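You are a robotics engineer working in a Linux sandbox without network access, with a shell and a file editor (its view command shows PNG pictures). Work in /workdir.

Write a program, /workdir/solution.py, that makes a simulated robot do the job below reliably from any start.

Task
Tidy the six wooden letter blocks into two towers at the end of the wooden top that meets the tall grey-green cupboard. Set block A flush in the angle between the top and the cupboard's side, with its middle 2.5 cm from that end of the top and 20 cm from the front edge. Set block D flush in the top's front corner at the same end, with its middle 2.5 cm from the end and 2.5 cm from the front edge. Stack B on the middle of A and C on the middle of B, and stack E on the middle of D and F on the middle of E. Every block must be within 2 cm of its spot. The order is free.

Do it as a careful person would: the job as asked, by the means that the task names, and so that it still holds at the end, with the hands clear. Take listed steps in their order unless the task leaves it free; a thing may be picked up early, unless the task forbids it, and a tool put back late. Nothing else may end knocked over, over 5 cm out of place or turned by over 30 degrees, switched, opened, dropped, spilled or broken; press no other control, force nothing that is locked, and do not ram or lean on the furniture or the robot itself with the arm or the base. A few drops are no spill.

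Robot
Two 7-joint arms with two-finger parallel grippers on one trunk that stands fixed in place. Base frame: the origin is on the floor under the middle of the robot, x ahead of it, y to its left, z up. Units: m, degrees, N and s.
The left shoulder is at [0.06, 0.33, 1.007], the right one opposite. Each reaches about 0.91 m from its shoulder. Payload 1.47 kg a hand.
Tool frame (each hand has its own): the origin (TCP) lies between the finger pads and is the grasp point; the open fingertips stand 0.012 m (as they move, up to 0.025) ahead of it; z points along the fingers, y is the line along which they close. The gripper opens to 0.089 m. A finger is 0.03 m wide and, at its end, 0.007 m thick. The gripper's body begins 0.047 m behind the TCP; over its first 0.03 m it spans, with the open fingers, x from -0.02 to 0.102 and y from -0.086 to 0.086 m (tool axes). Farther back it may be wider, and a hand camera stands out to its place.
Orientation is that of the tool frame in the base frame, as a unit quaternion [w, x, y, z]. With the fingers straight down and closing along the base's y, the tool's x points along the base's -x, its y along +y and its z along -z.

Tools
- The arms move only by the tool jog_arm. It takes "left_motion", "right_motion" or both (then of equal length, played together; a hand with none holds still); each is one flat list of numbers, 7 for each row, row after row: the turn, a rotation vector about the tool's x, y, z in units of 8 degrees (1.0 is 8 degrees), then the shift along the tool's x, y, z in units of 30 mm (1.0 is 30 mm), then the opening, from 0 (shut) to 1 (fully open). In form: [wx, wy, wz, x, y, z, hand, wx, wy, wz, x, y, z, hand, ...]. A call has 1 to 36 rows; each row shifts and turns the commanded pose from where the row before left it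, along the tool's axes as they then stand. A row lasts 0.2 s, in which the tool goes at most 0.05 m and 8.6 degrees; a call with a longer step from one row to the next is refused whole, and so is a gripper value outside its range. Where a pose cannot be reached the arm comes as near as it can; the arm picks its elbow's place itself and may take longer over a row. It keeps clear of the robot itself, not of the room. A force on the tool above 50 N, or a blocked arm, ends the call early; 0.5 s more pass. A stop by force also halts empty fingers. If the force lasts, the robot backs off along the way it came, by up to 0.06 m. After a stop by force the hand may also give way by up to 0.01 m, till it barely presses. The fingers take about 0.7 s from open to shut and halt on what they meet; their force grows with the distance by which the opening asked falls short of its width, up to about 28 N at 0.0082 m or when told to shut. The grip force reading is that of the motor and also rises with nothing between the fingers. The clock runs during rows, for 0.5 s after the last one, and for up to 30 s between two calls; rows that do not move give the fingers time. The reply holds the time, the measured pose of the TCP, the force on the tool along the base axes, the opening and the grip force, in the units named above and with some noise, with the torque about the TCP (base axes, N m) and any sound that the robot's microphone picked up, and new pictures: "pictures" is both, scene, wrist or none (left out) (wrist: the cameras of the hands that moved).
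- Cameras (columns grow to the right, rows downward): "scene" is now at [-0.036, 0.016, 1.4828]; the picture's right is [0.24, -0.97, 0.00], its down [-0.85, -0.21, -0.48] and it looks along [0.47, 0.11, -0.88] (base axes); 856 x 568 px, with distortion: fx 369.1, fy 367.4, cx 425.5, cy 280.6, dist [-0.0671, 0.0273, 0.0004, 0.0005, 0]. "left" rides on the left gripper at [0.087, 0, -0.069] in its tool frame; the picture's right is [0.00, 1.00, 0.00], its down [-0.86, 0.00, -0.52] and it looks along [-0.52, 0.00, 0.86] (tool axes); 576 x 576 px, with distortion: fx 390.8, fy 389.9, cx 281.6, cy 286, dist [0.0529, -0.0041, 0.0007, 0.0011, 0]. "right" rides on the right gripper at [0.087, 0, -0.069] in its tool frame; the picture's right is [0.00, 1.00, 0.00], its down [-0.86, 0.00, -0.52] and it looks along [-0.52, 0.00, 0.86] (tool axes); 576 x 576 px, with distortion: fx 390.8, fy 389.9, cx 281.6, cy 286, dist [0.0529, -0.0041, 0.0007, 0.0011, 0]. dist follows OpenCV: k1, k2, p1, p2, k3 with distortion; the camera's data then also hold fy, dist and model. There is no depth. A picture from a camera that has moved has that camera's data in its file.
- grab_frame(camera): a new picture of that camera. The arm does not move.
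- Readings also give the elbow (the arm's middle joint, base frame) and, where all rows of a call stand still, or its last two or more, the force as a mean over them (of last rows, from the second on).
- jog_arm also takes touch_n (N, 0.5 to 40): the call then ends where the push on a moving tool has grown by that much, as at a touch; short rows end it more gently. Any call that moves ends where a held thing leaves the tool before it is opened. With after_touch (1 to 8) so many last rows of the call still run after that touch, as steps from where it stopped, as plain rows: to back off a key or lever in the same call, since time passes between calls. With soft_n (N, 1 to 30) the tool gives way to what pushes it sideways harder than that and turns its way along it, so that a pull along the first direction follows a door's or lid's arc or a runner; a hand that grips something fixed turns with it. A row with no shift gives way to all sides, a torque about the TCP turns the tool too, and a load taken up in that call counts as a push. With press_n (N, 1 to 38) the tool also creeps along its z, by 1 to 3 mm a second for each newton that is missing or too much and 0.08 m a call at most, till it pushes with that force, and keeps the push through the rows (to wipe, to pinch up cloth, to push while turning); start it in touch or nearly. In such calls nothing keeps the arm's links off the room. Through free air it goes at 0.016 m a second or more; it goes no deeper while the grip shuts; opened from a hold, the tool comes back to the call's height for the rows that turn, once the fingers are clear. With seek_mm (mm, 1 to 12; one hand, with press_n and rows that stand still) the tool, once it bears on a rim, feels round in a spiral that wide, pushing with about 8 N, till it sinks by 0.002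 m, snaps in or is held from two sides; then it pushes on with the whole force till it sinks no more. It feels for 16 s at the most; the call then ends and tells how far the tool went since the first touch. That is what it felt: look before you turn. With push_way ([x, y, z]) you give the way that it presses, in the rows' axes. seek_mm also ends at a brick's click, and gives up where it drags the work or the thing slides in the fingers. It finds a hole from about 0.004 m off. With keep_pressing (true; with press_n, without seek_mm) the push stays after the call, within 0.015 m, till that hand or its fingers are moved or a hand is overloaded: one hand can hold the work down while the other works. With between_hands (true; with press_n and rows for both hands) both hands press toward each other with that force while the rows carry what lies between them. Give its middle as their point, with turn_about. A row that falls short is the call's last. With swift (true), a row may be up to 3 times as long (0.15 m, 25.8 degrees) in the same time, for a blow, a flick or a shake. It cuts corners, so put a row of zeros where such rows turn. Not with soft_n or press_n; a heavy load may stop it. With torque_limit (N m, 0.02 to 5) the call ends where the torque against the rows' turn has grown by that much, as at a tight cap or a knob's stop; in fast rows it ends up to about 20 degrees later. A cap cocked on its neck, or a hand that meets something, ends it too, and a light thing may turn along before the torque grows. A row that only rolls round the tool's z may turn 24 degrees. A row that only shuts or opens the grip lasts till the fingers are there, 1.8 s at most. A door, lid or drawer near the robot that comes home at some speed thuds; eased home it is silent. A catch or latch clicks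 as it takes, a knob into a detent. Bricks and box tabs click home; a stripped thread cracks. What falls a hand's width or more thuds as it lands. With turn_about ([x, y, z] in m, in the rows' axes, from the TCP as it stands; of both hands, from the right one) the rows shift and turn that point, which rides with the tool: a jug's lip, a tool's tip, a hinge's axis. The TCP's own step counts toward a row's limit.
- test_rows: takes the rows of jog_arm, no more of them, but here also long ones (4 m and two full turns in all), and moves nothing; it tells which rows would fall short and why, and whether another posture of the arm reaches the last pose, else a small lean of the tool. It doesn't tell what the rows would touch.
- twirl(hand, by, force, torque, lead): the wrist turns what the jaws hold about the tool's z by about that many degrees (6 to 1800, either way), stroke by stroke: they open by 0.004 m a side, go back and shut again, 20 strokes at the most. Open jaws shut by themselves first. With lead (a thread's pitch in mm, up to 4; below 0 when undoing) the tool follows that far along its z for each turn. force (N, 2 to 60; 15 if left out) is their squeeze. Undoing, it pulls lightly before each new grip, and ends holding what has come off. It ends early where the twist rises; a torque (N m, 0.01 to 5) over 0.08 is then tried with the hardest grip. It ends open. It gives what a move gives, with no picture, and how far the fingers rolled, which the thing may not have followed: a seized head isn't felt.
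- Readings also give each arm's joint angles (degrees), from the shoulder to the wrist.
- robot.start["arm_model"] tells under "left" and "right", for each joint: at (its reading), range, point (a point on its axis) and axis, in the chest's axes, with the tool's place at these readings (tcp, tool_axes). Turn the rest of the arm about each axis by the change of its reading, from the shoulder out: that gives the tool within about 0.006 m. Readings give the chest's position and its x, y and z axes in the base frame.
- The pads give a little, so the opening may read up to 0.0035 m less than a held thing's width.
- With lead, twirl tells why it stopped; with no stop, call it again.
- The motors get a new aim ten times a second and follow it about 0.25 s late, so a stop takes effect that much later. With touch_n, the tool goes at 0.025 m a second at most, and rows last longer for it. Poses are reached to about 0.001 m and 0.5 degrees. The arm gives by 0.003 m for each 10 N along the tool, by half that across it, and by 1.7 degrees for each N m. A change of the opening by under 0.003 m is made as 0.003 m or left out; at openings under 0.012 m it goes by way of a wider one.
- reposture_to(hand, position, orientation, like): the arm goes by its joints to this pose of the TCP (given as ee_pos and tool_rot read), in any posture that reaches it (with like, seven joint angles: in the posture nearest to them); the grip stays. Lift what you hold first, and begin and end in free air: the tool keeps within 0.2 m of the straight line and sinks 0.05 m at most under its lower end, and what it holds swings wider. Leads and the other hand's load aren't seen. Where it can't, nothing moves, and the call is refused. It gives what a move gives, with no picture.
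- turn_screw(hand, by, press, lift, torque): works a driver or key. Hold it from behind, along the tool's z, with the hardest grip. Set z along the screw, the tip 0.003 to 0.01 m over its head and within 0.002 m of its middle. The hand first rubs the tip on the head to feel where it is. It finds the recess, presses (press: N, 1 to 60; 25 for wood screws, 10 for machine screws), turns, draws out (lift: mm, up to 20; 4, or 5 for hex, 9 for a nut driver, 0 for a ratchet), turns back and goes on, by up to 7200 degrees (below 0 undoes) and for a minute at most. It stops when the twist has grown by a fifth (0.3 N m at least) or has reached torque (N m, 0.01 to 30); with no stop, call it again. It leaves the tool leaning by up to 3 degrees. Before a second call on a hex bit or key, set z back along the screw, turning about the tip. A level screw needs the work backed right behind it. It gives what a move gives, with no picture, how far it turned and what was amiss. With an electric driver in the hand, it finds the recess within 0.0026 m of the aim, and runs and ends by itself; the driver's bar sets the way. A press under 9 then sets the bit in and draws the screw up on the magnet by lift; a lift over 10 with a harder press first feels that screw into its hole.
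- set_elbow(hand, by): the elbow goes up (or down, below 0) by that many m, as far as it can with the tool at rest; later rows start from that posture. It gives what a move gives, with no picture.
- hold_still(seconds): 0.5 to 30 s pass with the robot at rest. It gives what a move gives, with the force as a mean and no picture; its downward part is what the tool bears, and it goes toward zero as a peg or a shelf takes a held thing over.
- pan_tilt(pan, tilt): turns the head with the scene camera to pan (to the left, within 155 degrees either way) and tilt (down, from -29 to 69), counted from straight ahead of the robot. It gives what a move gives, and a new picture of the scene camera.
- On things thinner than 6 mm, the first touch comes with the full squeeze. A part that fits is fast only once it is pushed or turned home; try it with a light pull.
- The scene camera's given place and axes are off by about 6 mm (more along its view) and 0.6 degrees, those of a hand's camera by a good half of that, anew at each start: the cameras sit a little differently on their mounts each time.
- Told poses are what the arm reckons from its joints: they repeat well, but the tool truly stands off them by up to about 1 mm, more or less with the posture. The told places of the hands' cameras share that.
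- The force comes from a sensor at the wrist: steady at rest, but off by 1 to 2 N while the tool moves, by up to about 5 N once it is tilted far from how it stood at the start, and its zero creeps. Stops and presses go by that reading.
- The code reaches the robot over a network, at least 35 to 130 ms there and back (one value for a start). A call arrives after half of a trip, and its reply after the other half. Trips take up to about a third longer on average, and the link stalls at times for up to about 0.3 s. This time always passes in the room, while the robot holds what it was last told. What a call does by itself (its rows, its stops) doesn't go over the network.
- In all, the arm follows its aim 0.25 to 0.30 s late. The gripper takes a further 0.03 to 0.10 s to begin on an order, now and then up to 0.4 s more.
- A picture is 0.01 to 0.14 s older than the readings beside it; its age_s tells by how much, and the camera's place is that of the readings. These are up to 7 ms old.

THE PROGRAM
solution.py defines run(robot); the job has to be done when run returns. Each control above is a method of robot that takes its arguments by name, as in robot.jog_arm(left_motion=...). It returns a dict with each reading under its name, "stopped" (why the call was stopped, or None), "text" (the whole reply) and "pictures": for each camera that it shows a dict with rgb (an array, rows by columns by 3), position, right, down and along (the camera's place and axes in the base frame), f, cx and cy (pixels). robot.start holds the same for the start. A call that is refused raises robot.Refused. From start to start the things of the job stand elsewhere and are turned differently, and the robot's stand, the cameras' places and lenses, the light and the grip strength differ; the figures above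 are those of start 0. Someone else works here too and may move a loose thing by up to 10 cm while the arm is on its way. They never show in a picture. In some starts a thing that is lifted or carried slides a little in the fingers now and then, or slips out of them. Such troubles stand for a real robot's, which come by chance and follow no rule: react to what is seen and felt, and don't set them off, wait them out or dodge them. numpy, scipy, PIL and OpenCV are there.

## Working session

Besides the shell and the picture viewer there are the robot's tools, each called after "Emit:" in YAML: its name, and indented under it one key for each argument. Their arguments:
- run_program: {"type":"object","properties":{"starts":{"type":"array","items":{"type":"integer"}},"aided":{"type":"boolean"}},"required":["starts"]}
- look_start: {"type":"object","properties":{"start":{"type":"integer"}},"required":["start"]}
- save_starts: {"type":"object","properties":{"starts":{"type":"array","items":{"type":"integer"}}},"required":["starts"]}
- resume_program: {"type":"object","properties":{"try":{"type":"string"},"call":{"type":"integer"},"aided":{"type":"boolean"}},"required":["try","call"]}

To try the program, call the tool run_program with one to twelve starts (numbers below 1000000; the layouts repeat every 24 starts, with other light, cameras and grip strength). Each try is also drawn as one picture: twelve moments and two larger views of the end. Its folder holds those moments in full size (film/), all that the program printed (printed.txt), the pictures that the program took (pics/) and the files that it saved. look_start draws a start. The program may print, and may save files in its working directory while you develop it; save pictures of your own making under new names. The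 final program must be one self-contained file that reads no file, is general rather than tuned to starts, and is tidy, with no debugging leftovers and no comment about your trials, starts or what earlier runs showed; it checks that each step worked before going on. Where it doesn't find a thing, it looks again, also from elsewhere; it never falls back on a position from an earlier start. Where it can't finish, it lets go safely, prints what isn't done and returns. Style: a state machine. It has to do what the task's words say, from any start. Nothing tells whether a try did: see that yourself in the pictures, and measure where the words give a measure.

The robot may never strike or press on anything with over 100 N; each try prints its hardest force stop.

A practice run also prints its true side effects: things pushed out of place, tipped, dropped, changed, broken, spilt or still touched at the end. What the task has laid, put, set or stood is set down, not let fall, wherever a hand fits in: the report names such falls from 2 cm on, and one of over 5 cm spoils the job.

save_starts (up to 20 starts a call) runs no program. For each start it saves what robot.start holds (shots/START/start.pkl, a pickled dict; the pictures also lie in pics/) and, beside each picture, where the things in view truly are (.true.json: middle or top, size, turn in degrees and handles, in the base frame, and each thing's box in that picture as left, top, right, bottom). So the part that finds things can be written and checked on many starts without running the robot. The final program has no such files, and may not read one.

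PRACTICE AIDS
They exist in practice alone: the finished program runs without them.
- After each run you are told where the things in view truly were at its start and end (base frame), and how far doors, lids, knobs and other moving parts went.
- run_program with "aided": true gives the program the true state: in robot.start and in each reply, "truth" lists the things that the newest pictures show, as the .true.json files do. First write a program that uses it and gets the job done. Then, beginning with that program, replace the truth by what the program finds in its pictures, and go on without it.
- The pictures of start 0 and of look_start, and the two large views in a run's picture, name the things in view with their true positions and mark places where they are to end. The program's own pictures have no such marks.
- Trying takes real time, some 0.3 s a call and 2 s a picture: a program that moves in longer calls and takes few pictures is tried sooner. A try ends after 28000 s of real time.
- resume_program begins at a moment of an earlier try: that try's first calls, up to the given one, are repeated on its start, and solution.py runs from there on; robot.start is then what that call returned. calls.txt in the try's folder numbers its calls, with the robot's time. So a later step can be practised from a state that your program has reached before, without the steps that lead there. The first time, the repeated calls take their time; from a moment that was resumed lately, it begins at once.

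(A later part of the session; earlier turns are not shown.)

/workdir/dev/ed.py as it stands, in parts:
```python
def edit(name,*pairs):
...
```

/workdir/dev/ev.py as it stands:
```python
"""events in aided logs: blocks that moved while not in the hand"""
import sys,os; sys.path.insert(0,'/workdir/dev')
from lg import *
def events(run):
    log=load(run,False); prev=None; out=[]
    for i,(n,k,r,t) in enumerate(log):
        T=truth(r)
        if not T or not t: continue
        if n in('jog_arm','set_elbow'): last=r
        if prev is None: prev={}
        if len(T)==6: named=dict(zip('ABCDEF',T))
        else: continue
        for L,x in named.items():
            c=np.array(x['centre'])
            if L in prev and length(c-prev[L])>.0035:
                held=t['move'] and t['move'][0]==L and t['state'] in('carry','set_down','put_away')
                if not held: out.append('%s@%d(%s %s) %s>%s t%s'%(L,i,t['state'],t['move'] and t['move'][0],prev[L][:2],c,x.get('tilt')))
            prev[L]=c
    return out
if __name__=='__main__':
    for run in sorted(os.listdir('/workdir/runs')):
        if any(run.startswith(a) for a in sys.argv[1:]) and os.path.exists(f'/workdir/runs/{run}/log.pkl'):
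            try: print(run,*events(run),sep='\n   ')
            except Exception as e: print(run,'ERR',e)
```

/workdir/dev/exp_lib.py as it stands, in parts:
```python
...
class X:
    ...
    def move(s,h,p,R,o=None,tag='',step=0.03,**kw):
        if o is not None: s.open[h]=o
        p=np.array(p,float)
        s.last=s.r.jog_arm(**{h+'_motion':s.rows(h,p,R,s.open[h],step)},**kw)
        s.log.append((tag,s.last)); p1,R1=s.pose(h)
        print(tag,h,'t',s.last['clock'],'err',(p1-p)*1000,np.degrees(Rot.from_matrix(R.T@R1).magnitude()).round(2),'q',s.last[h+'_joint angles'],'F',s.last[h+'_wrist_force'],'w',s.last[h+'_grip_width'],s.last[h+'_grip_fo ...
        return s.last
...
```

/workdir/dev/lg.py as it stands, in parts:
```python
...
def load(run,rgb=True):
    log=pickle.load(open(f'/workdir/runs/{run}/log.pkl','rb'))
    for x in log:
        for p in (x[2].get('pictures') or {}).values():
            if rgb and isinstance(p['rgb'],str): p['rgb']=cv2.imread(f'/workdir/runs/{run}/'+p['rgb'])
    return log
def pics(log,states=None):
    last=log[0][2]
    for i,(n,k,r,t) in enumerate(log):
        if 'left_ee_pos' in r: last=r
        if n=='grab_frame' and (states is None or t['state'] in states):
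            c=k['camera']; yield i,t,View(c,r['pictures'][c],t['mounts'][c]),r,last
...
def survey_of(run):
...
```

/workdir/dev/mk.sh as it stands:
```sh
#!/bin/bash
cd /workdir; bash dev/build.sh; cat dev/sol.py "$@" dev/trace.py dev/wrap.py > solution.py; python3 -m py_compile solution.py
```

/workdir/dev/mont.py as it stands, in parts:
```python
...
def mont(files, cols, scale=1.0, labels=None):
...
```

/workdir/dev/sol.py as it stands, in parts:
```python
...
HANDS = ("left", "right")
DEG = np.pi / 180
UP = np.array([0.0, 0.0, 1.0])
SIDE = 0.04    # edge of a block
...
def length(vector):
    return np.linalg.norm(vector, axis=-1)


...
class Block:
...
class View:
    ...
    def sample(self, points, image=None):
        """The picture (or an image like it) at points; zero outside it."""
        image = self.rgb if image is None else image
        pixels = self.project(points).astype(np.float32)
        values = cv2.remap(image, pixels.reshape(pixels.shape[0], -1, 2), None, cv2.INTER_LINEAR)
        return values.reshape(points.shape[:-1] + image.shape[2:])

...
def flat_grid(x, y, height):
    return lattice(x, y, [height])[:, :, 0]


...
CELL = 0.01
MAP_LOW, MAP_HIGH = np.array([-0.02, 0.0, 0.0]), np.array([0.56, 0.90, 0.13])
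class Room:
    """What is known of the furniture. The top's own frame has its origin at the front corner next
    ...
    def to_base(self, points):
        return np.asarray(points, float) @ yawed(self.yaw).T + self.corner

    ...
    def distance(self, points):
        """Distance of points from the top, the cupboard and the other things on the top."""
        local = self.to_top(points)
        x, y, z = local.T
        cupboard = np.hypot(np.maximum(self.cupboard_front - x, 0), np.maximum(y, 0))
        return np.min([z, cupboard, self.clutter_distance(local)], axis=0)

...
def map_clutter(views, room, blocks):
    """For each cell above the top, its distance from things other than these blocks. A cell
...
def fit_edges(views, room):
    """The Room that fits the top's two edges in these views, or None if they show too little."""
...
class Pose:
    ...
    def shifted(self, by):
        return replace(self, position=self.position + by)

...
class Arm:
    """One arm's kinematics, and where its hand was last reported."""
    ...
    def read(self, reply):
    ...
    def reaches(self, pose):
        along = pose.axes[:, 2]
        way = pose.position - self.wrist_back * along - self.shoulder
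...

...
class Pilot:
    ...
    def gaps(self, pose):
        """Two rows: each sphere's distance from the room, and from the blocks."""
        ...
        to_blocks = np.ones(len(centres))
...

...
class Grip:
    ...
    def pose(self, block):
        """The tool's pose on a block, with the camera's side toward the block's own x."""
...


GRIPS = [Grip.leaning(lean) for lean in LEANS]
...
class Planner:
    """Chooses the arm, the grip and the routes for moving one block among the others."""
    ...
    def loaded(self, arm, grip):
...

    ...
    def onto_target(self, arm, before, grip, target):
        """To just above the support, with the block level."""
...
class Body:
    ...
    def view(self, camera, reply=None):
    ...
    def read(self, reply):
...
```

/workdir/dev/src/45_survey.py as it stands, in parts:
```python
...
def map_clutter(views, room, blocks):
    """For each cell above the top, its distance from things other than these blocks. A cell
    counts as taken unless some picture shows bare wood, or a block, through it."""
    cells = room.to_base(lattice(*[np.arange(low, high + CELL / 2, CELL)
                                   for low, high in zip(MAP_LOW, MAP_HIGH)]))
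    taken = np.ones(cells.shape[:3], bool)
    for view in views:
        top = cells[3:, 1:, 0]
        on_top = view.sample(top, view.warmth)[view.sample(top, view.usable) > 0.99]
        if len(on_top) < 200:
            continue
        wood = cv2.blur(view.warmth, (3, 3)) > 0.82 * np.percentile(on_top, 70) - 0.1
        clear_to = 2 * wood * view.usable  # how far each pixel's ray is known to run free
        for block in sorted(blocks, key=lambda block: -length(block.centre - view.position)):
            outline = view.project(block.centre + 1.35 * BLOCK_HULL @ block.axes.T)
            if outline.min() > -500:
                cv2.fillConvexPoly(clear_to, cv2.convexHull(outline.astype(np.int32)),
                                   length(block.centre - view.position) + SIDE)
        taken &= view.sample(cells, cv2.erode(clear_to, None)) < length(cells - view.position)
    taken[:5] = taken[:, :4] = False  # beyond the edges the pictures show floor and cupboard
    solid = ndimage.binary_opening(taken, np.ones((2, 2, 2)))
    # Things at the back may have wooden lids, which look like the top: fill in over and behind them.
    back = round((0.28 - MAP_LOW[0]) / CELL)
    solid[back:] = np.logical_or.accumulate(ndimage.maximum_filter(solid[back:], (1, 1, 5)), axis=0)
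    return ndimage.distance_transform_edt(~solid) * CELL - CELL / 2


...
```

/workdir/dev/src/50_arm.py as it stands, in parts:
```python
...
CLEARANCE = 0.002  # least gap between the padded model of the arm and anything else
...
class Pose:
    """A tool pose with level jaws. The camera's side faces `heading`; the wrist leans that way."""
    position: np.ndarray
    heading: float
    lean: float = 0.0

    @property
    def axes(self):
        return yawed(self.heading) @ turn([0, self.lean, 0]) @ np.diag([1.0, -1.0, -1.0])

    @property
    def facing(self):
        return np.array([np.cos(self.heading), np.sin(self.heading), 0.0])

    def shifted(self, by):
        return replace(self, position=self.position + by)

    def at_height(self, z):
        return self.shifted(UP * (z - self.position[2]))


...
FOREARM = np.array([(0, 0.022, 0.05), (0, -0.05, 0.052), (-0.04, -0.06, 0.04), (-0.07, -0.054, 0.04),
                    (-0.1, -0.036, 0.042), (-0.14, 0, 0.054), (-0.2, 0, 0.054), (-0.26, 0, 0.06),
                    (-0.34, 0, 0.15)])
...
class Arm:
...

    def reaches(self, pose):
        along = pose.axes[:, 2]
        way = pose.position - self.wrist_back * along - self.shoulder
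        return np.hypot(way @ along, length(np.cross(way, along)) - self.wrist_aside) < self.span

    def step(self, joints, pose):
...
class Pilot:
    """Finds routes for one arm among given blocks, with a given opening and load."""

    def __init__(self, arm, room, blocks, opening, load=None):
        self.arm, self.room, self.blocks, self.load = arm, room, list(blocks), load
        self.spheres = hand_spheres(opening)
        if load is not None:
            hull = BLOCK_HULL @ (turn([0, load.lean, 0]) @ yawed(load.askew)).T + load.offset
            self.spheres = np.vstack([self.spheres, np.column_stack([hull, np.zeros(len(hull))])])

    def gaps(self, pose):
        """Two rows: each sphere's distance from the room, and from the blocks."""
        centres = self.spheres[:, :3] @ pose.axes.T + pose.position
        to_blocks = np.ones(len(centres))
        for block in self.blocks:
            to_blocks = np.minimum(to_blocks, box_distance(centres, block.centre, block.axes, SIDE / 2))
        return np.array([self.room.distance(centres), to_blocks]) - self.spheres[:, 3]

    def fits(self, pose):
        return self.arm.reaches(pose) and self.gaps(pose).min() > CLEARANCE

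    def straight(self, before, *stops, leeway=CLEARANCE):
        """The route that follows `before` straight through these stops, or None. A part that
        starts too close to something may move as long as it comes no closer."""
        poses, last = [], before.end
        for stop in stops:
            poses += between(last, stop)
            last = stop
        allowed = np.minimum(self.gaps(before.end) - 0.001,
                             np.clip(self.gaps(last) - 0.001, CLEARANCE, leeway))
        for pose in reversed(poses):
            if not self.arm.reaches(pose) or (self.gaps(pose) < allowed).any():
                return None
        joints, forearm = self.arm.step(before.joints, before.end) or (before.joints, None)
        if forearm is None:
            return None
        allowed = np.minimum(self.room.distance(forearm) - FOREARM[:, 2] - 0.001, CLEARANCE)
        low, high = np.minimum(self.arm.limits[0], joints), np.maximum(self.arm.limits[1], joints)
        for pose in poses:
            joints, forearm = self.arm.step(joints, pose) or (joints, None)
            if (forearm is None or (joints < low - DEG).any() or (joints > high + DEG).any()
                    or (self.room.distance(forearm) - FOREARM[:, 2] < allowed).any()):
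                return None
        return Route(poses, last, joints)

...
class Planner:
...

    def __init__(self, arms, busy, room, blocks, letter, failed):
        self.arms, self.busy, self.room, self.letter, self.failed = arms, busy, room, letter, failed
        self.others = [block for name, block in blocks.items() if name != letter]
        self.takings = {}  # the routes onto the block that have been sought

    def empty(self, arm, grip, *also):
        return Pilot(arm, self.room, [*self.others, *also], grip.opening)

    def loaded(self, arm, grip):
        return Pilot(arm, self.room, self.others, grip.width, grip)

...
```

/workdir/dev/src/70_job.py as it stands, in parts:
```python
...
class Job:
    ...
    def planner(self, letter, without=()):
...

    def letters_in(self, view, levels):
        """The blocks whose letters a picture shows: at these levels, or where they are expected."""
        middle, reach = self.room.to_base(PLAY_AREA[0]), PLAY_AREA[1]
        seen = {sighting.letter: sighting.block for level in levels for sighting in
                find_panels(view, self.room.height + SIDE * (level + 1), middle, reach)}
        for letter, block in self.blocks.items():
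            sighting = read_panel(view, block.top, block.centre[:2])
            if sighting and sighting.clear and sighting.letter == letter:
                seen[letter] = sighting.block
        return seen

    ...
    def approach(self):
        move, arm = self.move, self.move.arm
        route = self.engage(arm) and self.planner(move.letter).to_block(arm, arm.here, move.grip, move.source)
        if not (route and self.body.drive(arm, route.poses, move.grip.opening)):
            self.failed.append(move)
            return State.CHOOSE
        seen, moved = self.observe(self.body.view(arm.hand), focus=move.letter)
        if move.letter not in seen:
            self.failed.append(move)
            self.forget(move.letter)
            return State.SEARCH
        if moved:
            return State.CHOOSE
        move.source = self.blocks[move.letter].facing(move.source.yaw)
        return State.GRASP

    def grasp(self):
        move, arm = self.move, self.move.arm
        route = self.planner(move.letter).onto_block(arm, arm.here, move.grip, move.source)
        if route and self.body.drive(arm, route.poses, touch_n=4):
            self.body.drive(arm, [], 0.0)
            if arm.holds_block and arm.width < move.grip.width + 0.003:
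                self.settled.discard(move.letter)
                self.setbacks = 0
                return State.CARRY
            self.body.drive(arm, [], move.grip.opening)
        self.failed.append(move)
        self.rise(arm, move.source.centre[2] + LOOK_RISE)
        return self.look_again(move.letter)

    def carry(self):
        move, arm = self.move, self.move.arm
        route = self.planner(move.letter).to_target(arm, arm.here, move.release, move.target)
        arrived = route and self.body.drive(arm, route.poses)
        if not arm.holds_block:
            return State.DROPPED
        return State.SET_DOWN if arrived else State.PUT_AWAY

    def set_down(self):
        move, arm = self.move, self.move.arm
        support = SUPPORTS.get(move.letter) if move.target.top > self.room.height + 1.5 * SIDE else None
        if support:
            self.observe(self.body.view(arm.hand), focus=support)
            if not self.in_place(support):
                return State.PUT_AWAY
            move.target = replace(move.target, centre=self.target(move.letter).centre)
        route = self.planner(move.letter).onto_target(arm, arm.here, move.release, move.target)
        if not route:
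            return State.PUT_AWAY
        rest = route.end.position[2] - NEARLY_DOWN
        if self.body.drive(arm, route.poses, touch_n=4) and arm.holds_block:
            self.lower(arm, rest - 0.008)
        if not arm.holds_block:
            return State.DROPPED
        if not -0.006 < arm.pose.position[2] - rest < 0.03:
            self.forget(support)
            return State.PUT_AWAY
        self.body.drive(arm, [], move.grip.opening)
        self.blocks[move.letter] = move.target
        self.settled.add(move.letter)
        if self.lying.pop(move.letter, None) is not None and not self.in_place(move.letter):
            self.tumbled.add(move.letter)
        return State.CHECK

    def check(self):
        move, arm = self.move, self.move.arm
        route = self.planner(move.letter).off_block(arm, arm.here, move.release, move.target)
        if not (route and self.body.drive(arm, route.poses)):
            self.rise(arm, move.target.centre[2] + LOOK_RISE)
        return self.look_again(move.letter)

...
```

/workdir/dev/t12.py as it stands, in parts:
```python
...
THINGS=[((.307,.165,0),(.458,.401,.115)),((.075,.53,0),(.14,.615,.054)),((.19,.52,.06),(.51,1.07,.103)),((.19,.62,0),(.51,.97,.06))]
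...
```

```bash
cd /workdir; cat > dev/t13.py <<'E'
import sys; sys.path.insert(0,'/workdir/dev')
from t12 import *
def draw(gaps,k=5):
    so=gaps<0; z=np.arange(so.shape[2]); ims=[]
    top=(so*(z+1)).max(2); bot=np.where(so.any(2),so.argmax(2)+1,0)
    for hm in (top,bot):
        im=cv2.applyColorMap((hm[::-1,::-1]*255/(len(z))).astype(np.uint8),cv2.COLORMAP_JET); im[hm[::-1,::-1]==0]=255
        im=cv2.resize(im,None,fx=k,fy=k,interpolation=0)
        px=lambda p:(int((MAP_HIGH[1]-p[1])/CELL*k+k/2),int((MAP_HIGH[0]-p[0])/CELL*k+k/2))
        for lo,hi in THINGS: cv2.rectangle(im,px(lo),px(hi),(0,0,0),1)
        cv2.rectangle(im,(0,0),im.shape[1::-1],(0,0,0),2); ims.append(im)
    return ims
if __name__=='__main__':
    ims=[]
    for run in sys.argv[1:]:
        ims+=draw(pickle.load(open(f'runs/{run}/gaps.pkl','rb')))
        log=load(run); o=[v for i,t,v,r,_ in pics(log,('find_top',)) if v.camera=='scene'][-1]
        room=Room(*log[-1][3]['room'][:2])
        g=room.to_base(flat_grid(np.arange(.565,-.025,-1/500),np.arange(.905,-.005,-1/500),0))
        ims.append(o.sample(g)[...,::-1].astype(np.uint8))
    cv2.imwrite('/tmp/m.png',mont(ims,3))
E
OMP_NUM_THREADS=1 python3 dev/t13.py 013_start17 013_start19 && ls -la /tmp/m.png
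```

```text
-rw-r--r-- 1 agent agent 426715 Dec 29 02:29 /tmp/m.png
```

View /tmp/m.png

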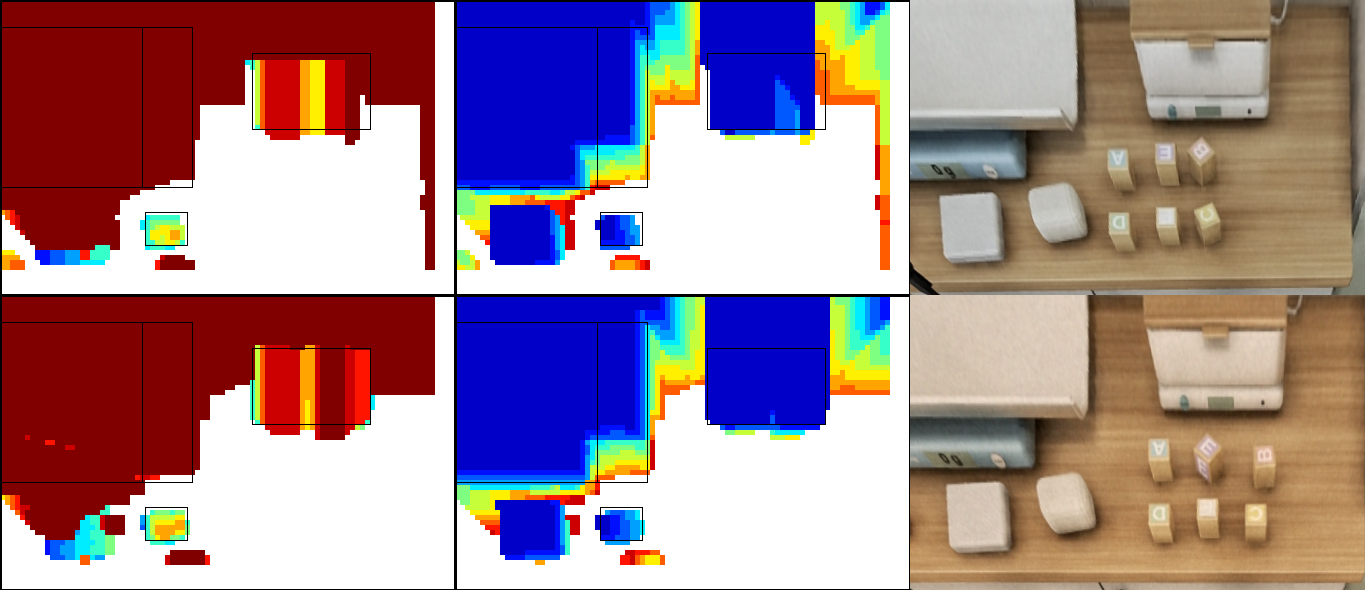

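```bash
cd /workdir; cat >> dev/lg.py <<'E'
def job_at(run,call):
    """arms, room, blocks, tag as they stood at that call"""
    log=load(run,False); t=log[call][3]; st=log[0][2]
    arms=[Arm(h,st) for h in HANDS]; last=[x[2] for x in log[:call+1] if 'left_ee_pos' in x[2]][-1]
    for a in arms: a.read(last)
    room=Room(*t['room'][:2]); room.cupboard_front=t['room'][2]; room.gaps=pickle.load(open(f'/workdir/runs/{run}/gaps.pkl','rb'))
    return arms,room,{k:Block(*v) for k,v in t['blocks'].items()},t
E
cat > /tmp/a.py <<'E'
import sys; sys.path.insert(0,'/workdir/dev')
from lg import *
from t13 import draw
arms,room,B,t=job_at('013_start17',97); a=arms[1]
arms0,_,_,t0=job_at('013_start17',96); a=arms0[1]
g=[g for g in GRIPS if g.lean==t0['move'][2]][0]; tgt=Block(B['E'].centre+UP*SIDE,t0['move'][7])
P=Planner(arms0,a,room,B,'F',[]); print(P.onto_target(a,a.here,g,tgt) is not None)
pil=P.loaded(a,g)
for dz in (.035,.016,.007):
    p=g.pose(tgt).shifted(UP*dz); G=pil.gaps(p); print(dz,a.reaches(p),G.min(1),G.argmin(1))
over,V,room,B=survey_of('013_start17'); e=fit_edges(V,room)
cv2.imwrite('/tmp/m.png',mont(draw(map_clutter(V,e,B.values()))+draw(map_clutter([over],e,B.values())),4))
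E
OMP_NUM_THREADS=1 python3 /tmp/a.py;  OMP_NUM_THREADS=1 python3 dev/ev.py 013
```

```text
False
0.035 True [0.0019 0.038 ] [50 53]
0.016 True [0.0011 0.019 ] [50 53]
0.007 True [0.0019 0.01  ] [48 53]
013_start17
   E@51(approach E) [0.71 0.14]>[0.748 0.186 0.87 ] t0
   E@52(approach E) [0.748 0.186]>[0.757 0.198 0.87 ] t0
   E@53(approach E) [0.757 0.198]>[0.77  0.213 0.87 ] t0
013_start19
   A@41(grasp A) [0.7   0.173]>[0.695 0.239 0.87 ] t0
```

View /tmp/m.png

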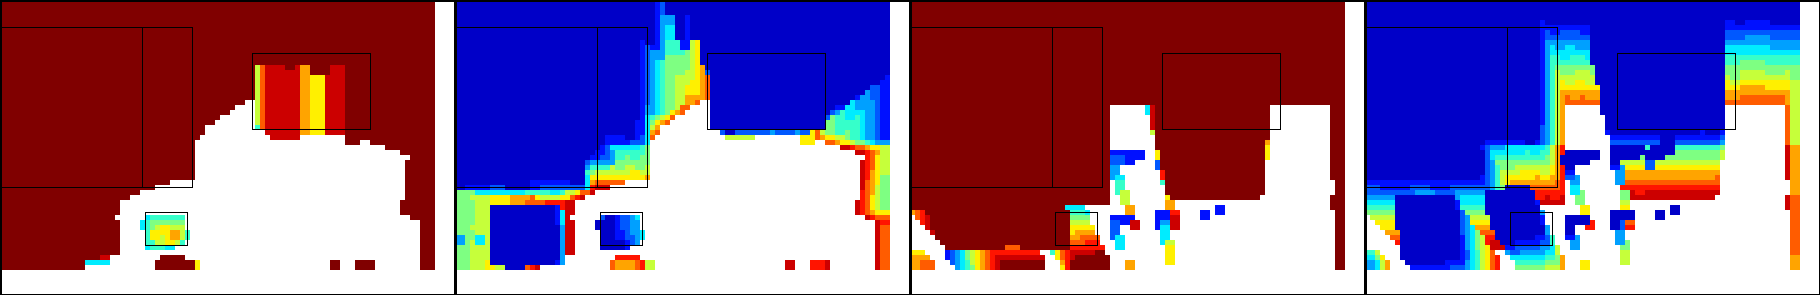

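```bash
cd /workdir; cat > /tmp/e.py <<'E'
import sys; sys.path.insert(0,'/workdir/dev')
from ed import edit
edit('45_survey.py',
('''        taken &= view.sample(cells, cv2.erode(clear_to, None)) < length(cells - view.position)
    taken[:5] = taken[:, :4] = False  # beyond the edges the pictures show floor and cupboard
''','''        doubt = 1 if view.camera in HANDS else 9  # in pixels; the head's camera is not calibrated
        taken &= view.sample(cells, cv2.erode(clear_to, None, iterations=doubt)) < length(cells - view.position)
    # Near the edges, floor and cupboard show through the air: there only what has a foot counts.
    taken[:5] = taken[:, :4] = False
    for rim in (taken[:10], taken[:, :11]):
        rim[:] = np.logical_and.accumulate(rim, axis=2)
'''))
edit('50_arm.py',
('''    def reaches(self, pose):
''','''    def reaches(self, pose, slack=0.0):
'''),
('- self.wrist_aside) < self.span\n','- self.wrist_aside) < self.span + slack\n'),
('''    """Finds routes for one arm among given blocks, with a given opening and load."""

    def __init__(self, arm, room, blocks, opening, load=None):
        self.arm, self.room, self.blocks, self.load = arm, room, list(blocks), load
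''','''    """Finds routes for one arm among given blocks, with a given opening and load. All its margins
    are less by `slack`, so that a move once begun doesn't fail for a hair's breadth."""

    def __init__(self, arm, room, blocks, opening, load=None, slack=0.0):
        self.arm, self.room, self.blocks, self.slack = arm, room, list(blocks), slack
'''),
('to_blocks]) - self.spheres[:, 3]\n','to_blocks]) - self.spheres[:, 3] + self.slack\n'),
('return self.arm.reaches(pose) and','return self.arm.reaches(pose, self.slack) and'),
('if not self.arm.reaches(pose) or','if not self.arm.reaches(pose, self.slack) or'),
('''        allowed = np.minimum(self.room.distance(forearm) - FOREARM[:, 2] - 0.001, CLEARANCE)
        low, high = np.minimum(self.arm.limits[0], joints), np.maximum(self.arm.limits[1], joints)
''','''        allowed = np.minimum(self.room.distance(forearm) - FOREARM[:, 2] - 0.001, CLEARANCE) - self.slack
        play = (4 if self.slack else 1) * DEG
        low, high = np.minimum(self.arm.limits[0], joints), np.maximum(self.arm.limits[1], joints)
'''),
('(joints < low - DEG).any() or (joints > high + DEG).any()','(joints < low - play).any() or (joints > high + play).any()'),
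('''    def __init__(self, arms, busy, room, blocks, letter, failed):
        self.arms, self.busy, self.room, self.letter, self.failed = arms, busy, room, letter, failed
''','''    def __init__(self, arms, busy, room, blocks, letter, failed, slack=0.0):
        self.arms, self.busy, self.room, self.slack = arms, busy, room, slack
        self.letter, self.failed = letter, failed
'''),
('[*self.others, *also], grip.opening)','[*self.others, *also], grip.opening, slack=self.slack)'),
('self.others, grip.width, grip)','self.others, grip.width, grip, self.slack)'),
)
edit('70_job.py',
('''    def letters_in(self''','''    @property
    def legs(self):
        """A planner for the legs of the move that is under way."""
        return Planner(self.arms, self.busy, self.room, self.blocks, self.move.letter, self.failed, slack=0.002)

    def letters_in(self'''),
('self.planner(move.letter).to_block','self.legs.to_block'),
('self.planner(move.letter).onto_block','self.legs.onto_block'),
('self.planner(move.letter).to_target','self.legs.to_target'),
('self.planner(move.letter).onto_target','self.legs.onto_target'),
('self.planner(move.letter).off_block','self.legs.off_block'),
)
E
python3 /tmp/e.py; bash dev/mk.sh;  cat > /tmp/a.py <<'E'
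import sys; sys.path.insert(0,'/workdir/dev')
from lg import *
from t13 import draw
ims=[]
for run in ('013_start17','013_start19'):
    over,V,room,B=survey_of(run); e=fit_edges(V,room); ims+=draw(map_clutter([over,*V],e,B.values()))
cv2.imwrite('/tmp/m.png',mont(ims,4))
E
OMP_NUM_THREADS=1 python3 /tmp/a.py
```

```text
(no output)
```

View /tmp/m.png

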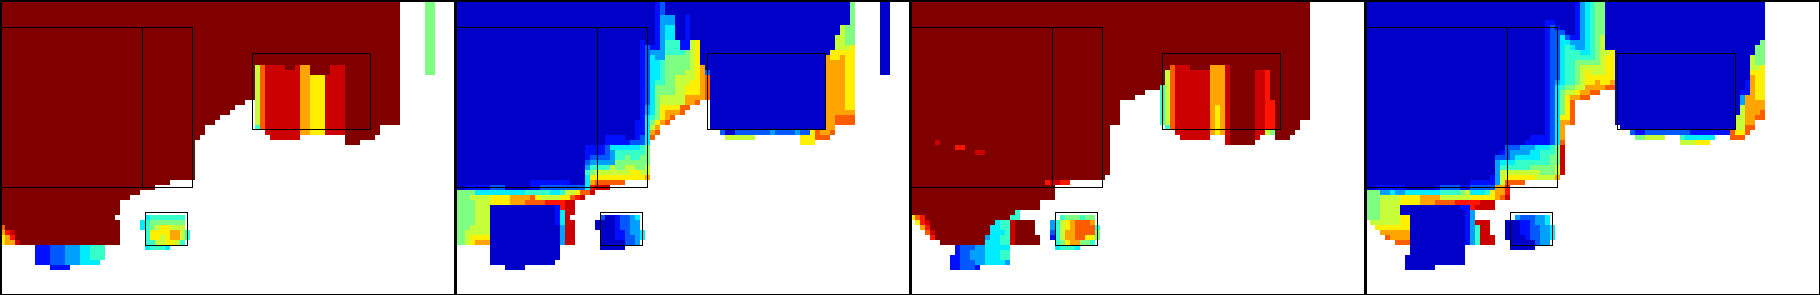

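```bash
cd /workdir; ls; ls runs; wc -l dev/src/*.py; cat dev/mk.sh; cat dev/build.sh
```

```text
__pycache__
dev
pics
runs
shots
solution.py
start0
003_start0
004_start3
005_start3
006_start0
006_start20
006_start3
007_start0
008_start0
008_start1
008_start2
008_start3
009_start1
009_start3
009_start4
009_start5
010_start17
010_start6
011_start17
012_start17
013_start17
013_start19
  109 dev/src/00_head.py
   71 dev/src/10_view.py
  158 dev/src/20_letters.py
   76 dev/src/30_bare.py
   47 dev/src/40_room.py
  143 dev/src/45_survey.py
  500 dev/src/50_arm.py
   50 dev/src/60_hands.py
  483 dev/src/70_job.py
 1637 total
#!/bin/bash
cd /workdir; bash dev/build.sh; cat dev/sol.py "$@" dev/trace.py dev/wrap.py > solution.py; python3 -m py_compile solution.py
#!/bin/bash
cd /workdir; cat dev/src/*.py > dev/sol.py
```

```bash
cd /workdir; cat dev/src/00_head.py dev/src/10_view.py dev/src/20_letters.py
```

```text
"""Stack six letter blocks into two towers at the cupboard end of a wooden top.

The robot first measures the top, the cupboard, the blocks and the things around them, and
calibrates its hand cameras on the blocks' letters. A state machine then moves one block at a
time, looking before each grasp, before each set-down and after it. Every move is checked against
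a model of the arm and the room. Lengths are in metres and angles in radians, in the base frame.
"""
import itertools
from collections import Counter
from contextlib import suppress
from dataclasses import dataclass, replace
from enum import Enum, auto
from functools import cached_property

import cv2
import numpy as np
from scipy import ndimage
from scipy.optimize import least_squares
from scipy.spatial.transform import Rotation

HANDS = ("left", "right")
DEG = np.pi / 180
UP = np.array([0.0, 0.0, 1.0])

SIDE = 0.04    # edge of a block
PANEL = 0.030  # edge of the coloured panel that bears the letter

# Each tower from the bottom up, with its middle's distance from the front edge and from the end.
TOWERS = {"ABC": (0.20, 0.025), "DEF": (0.025, 0.025)}
LETTERS = "".join(TOWERS)
SUPPORTS = {upper: lower for tower in TOWERS for lower, upper in zip(tower, tower[1:])}


# ---------------------------------------------------------------------------- geometry

def turn(vector):
    """Rotation matrix of a rotation vector."""
    return cv2.Rodrigues(np.asarray(vector, float))[0]


def turn_of(matrix):
    """Rotation vector of a rotation matrix."""
    return Rotation.from_matrix(matrix).as_rotvec()


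def yawed(angle):
    return turn(UP * angle)


def bearing(vector):
    return np.arctan2(vector[1], vector[0])


def wrap(angle, period=2 * np.pi):
    return (angle + period / 2) % period - period / 2


def length(vector):
    return np.linalg.norm(vector, axis=-1)


def lattice(*axes):
    """All combinations of the axes' values, as an array with one more dimension."""
    return np.stack(np.meshgrid(*axes, indexing="ij"), axis=-1)


def box_distance(points, centre, axes, half):
    """Signed distance of points from a box."""
    excess = np.abs((points - centre) @ axes) - half
    return length(np.maximum(excess, 0)) + np.minimum(excess.max(axis=-1), 0)


@dataclass
class Block:
    centre: np.ndarray
    yaw: float

    @property
    def axes(self):
        return yawed(self.yaw)

    @property
    def top(self):
        return self.centre[2] + SIDE / 2

    @property
    def sides(self):
        """The same block four times, with each of its sides as +x."""
        return [replace(self, yaw=self.yaw + k * np.pi / 2) for k in range(4)]

    def apart(self, other):
        """The level distance between two blocks' middles."""
        return length((self.centre - other.centre)[:2])

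    def above(self, other):
        return self.top > other.top + SIDE / 2 and self.apart(other) < SIDE

    def overlaps(self, other):
        return length(self.centre - other.centre) < 0.75 * SIDE

    def facing(self, heading):
        """The same block, with its yaw taken from the side that faces most nearly this way."""
        return Block(self.centre, heading + wrap(self.yaw - heading, np.pi / 2))

    def differs(self, other):
        return (length(self.centre - other.centre) > 0.006
                or abs(wrap(self.yaw - other.yaw, np.pi / 2)) > 5 * DEG)


# ---------------------------------------------------------------------------- pictures

class View:
    """A picture with its camera. `mount` corrects the told camera: a shift and a turn."""

    def __init__(self, camera, picture, mount):
        self.camera, self.picture, self.mount = camera, picture, mount
        self.rgb = picture["rgb"].astype(np.float32)
        self.focal = np.array([picture["f"], picture.get("fy", picture["f"])])
        self.middle = np.array([picture["cx"], picture["cy"]])
        self.dist = np.asarray(picture.get("dist", np.zeros(5)), float)
        told = np.column_stack([picture[axis] for axis in ("right", "down", "along")])
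        self.told_axes = Rotation.from_matrix(told).as_matrix()

    @property
    def position(self):
        return self.picture["position"] + self.told_axes @ self.mount[:3]

    @property
    def axes(self):
        return self.told_axes @ turn(self.mount[3:])

    @cached_property
    def hues(self):
        """Brightness, blueness and greenness, from the colours' logarithms."""
        return np.log(self.rgb + 10) @ np.float32([[1 / 3] * 3, [-1, 0, 1], [-0.7, 1.4, -0.7]]).T

    @cached_property
    def warmth(self):
        """Red over blue: high on wood, in light and shade alike."""
        return -self.hues[..., 1]

    @cached_property
    def usable(self):
        """1 where the picture shows the room, 0 on and next to the black fingers in its lower half."""
        dark = cv2.blur(self.rgb.max(axis=2), (7, 7)) < 0.4 * np.percentile(self.rgb, 75)
        dark[:round(self.middle[1] + 0.05 * self.focal[1])] = False
        dark = cv2.morphologyEx(dark.astype(np.uint8), cv2.MORPH_OPEN, np.ones((9, 9)))
        return 1 - cv2.dilate(dark, np.ones((13, 13))).astype(np.float32)

    def project(self, points):
        """Pixels of points; far outside the picture for those out of view."""
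        local = (points - self.position) @ self.axes
        depth = np.maximum(local[..., 2], 1e-3)
        x, y = (np.clip(local[..., i] / depth, -3, 3) for i in (0, 1))
        k1, k2, p1, p2, k3 = self.dist
        r2 = np.minimum(x * x + y * y, 3.0)
        gain = 1 + r2 * (k1 + r2 * (k2 + r2 * k3))
        bent = np.stack([x * gain + 2 * p1 * x * y + p2 * (r2 + 2 * x * x),
                         y * gain + 2 * p2 * x * y + p1 * (r2 + 2 * y * y)], axis=-1)
        return np.where(local[..., 2:] > 1e-3, bent * self.focal + self.middle, -1e3)

    def sample(self, points, image=None):
        """The picture (or an image like it) at points; zero outside it."""
        image = self.rgb if image is None else image
        pixels = self.project(points).astype(np.float32)
        values = cv2.remap(image, pixels.reshape(pixels.shape[0], -1, 2), None, cv2.INTER_LINEAR)
        return values.reshape(points.shape[:-1] + image.shape[2:])

    def lift(self, pixels, height):
        """The points at this height that the pixels show."""
        ideal = cv2.undistortPoints(((pixels - self.middle) / self.focal).reshape(-1, 1, 2),
                                    np.eye(3), self.dist)[:, 0]
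        rays = np.column_stack([ideal, np.ones(len(ideal))]) @ self.axes.T
        return self.position + rays * ((height - self.position[2]) / rays[:, 2:])


def flat_grid(x, y, height):
    return lattice(x, y, [height])[:, :, 0]


# ---------------------------------------------------------------------------- letters

def arc(x, y, rx, ry, start, end):
    angles = np.linspace(start, end, 14) * DEG
    return list(zip(x + rx * np.cos(angles), y + ry * np.sin(angles)))


# The letters' strokes in mm from the panel's middle, x to the right and y up.
STROKES = {
    "A": [[(-10.6, -14), (0, 14), (10.2, -14)], [(-6, -4), (6, -4)]],
    "B": [[(-8, -14), (-8, 14)], [(-7, 10), *arc(2.5, 5.2, 4.6, 4.8, 90, -90), (-7, 0.4)],
          [*arc(3, -4.8, 5.5, 5.2, 90, -90), (-7, -10)]],
    "C": [arc(0.7, 0, 9.6, 10.7, 41, 322)],
    "D": [[(-8.2, -14), (-8.2, 14)], [(-7, 10), *arc(0.6, 0, 8.2, 10, 90, -90), (-7, -10)]],
    "E": [[(-7, -14), (-7, 14)], [(-7, 10.2), (7.7, 10.2)], [(-7, 0.1), (6.6, 0.1)],
          [(-7, -10.2), (8.4, -10.2)]],
    "F": [[(-6.2, -14), (-6.2, 14)], [(-6, 10.2), (7.1, 10.2)], [(-6, -1.2), (6.7, -1.2)]],
}
STROKE_WIDTH, LETTER_HEIGHT = 4.6, 25.0
FACE_MM = np.arange(-18.0, 18.5)
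FACE = flat_grid(FACE_MM / 1000, FACE_MM / 1000, 0.0)  # sample points on a block's face
IN_PANEL = (np.abs(FACE[..., :2]).max(axis=-1) < PANEL / 2 - 0.0015).ravel()


def fine_pattern(image):
    """An image without its grain and without the slow changes that shadows make."""
    return (cv2.GaussianBlur(image, (0, 0), 0.9, borderType=cv2.BORDER_REPLICATE)
            - cv2.GaussianBlur(image, (0, 0), 3.0, borderType=cv2.BORDER_REPLICATE))


def draw_face(strokes):
    """Two images on FACE: the panel and the letter."""
    fine = lattice(*[np.arange(-18.4, 18.5, 0.2)] * 2)
    ink = np.zeros(fine.shape[:2], np.uint8)
    for stroke in strokes:
        corners = np.round((np.array(stroke)[:, ::-1] + 18.4) * 5).astype(np.int32)
        cv2.polylines(ink, [corners], False, 1, round(STROKE_WIDTH * 5))
    ink[np.abs(fine[..., 1]) > LETTER_HEIGHT / 2] = 0
    panel = np.abs(fine).max(axis=-1) < PANEL * 500
    return [ndimage.gaussian_filter(layer.astype(np.float32), 3)[2::5, 2::5] for layer in (panel, ink)]


def orthonormal(images):
    """Columns that hold what each image adds to those before it."""
    basis, scales = np.linalg.qr(np.column_stack([image.ravel() for image in images]))
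    return (basis * np.sign(np.diag(scales))).astype(np.float32)


FACES = {letter: draw_face(strokes) for letter, strokes in STROKES.items()}
PATTERNS = {letter: orthonormal(map(fine_pattern, face)) for letter, face in FACES.items()}
READINGS = list(itertools.product(LETTERS, range(4)))  # a letter, and its quarter turns
# For the first search, on every other point: even or sloping light, then each reading's patterns.
SLOPES = [FACE[::2, ::2, 0] ** i * FACE[::2, ::2, 1] ** j for i, j in ((0, 0), (1, 0), (0, 1), (1, 1))]
COARSE_PATTERNS = np.column_stack([orthonormal(SLOPES)] + [
    orthonormal(SLOPES + [np.rot90(image, k)[::2, ::2] for image in FACES[letter]])[:, -2:]
    for letter, k in READINGS])


@dataclass
class Sighting:
    """A letter panel seen on a block's top."""
    letter: str
    block: Block
    pixel: np.ndarray
    size: float        # apparent size over the true size
    below: float       # how far the panel lies below the camera
    quality: float     # share of the face's contrast that panel and letter explain
    legibility: float  # how well the inside of the panel matches the letter
    ink: float         # the letter's contrast over the panel's

    @property
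    def faint(self):
        """Only F, which is white on cream, stands out so little from its panel."""
        return self.ink < 0.3

    @property
    def clear(self):
        legible = self.legibility > 0.55 or self.quality > 0.8 if self.faint else self.legibility > 0.8
        return (legible and self.faint == (self.letter == "F") and self.quality > 0.65
                and abs(self.size - 1) < min(0.025 + 0.008 / self.below, 0.1))


def face_pattern(view, height, x, y, yaw, size=1.0):
    colours = view.sample(size * FACE @ yawed(yaw).T + [x, y, height], view.hues)
    return fine_pattern(colours).reshape(-1, 3)


def legibility(face, letter):
    panel, ink = PATTERNS[letter].T
    paleness = (face - np.outer(panel, panel @ face))[IN_PANEL] @ [1, 0.5, 0]
    return paleness @ ink[IN_PANEL] / (length(paleness) * length(ink[IN_PANEL]) + 1e-9)


def fit_panel(view, height, letter, guess):
    """Align a letter's pattern with the picture, from a guess of x, y and yaw."""
    basis = PATTERNS[letter]
    unit = np.array([0.001, 0.001, 0.05, 0.05])

    def misfit(pose):
        face = face_pattern(view, height, *pose)
        return (face - basis @ (basis.T @ face)).ravel() / (np.linalg.norm(face) + 0.01)

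    pose = np.array([*guess, 1.0])
    for _ in range(12):
        slopes = np.column_stack([misfit(pose + step) - misfit(pose - step)
                                  for step in np.diag(0.25 * unit)]) / 0.5
        change = np.clip(np.linalg.lstsq(slopes, -misfit(pose), rcond=None)[0], -1.5, 1.5)
        pose += change * unit
        if np.abs(change).max() < 0.02:
            break
    face, middle = face_pattern(view, height, *pose), np.array([*pose[:2], height])
    panel, ink = length(basis.T @ face)
    return Sighting(letter, Block(middle - UP * SIDE / 2, wrap(pose[2])), view.project(middle), pose[3],
                    below=view.position[2] - height,
                    quality=(panel ** 2 + ink ** 2) / (np.sum(face ** 2) + 0.01),
                    legibility=legibility(face, letter), ink=ink / (panel + 1e-9))


def read_panel(view, height, spot):
    """The letter panel that best fits the picture within a few mm of a spot, or None."""
    span, size = np.arange(-28, 29) / 1000, len(FACE_MM)
    patch = flat_grid(span, span, 0.0)
    yaws = np.arange(0, 90, 7.5) * DEG
    hues = view.sample(np.array([patch @ yawed(yaw).T for yaw in yaws]) + [*spot, height], view.hues)
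    windows = np.lib.stride_tricks.sliding_window_view(
        hues - hues.mean(axis=(0, 1, 2)), (size, size), axis=(1, 2))[..., ::2, ::2]
    windows = windows.reshape(*windows.shape[:4], -1)
    parts = np.sum((windows @ COARSE_PATTERNS) ** 2, axis=3)
    contrast = np.einsum("...ck,...ck->...", windows, windows) - parts[..., :len(SLOPES)].sum(axis=-1)
    scores = (parts[..., len(SLOPES)::2] + parts[..., len(SLOPES) + 1::2]) / (contrast[..., None] + 0.1)
    if scores.max() < 0.4:
        return None
    yaw, i, j, reading = np.unravel_index(scores.argmax(), scores.shape)
    letter, k = READINGS[reading]
    offset = yawed(yaws[yaw]) @ patch[i + size // 2, j + size // 2]
    seen = fit_panel(view, height, letter, (*(spot + offset[:2]), yaws[yaw] + k * np.pi / 2))
    # A faint letter hardly counts beside the panel's rim, so read it again without the rim.
    poses = [(*seen.block.centre[:2], seen.block.yaw + k * np.pi / 2) for k in range(4)]
    faces = [face_pattern(view, height, *pose, seen.size) for pose in poses]
    readings = [(letter, k) for letter, k in READINGS if (letter == "F") == seen.faint]
    letter, k = max(readings, key=lambda reading: legibility(faces[reading[1]], reading[0]))
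    return seen if (letter, k) == (seen.letter, 0) else fit_panel(view, height, letter, poses[k])


def find_panels(view, height, middle, reach):
    """The letter panels that lie at this height within `reach` of `middle`."""
    step = 0.002
    span = np.arange(-reach - 0.03, reach + 0.03, step)
    grid = flat_grid(middle[0] + span, middle[1] + span, height)
    blue = np.log(np.maximum(view.sample(grid)[..., 2], 50))
    radius = length(lattice(*[np.arange(-15, 16) * step] * 2))
    disc, ring = radius < 0.014, (radius > 0.022) & (radius < 0.03)
    paler = cv2.filter2D(blue, -1, disc / disc.sum() - ring / ring.sum())
    peaks = np.argwhere((paler == ndimage.maximum_filter(paler, 11)) & (paler > 0.15))
    peaks = sorted(map(tuple, peaks), key=lambda peak: -paler[peak])[:24]
    seen = (read_panel(view, height, grid[peak][:2]) for peak in peaks)
    return [sighting for sighting in seen if sighting and sighting.clear]
```

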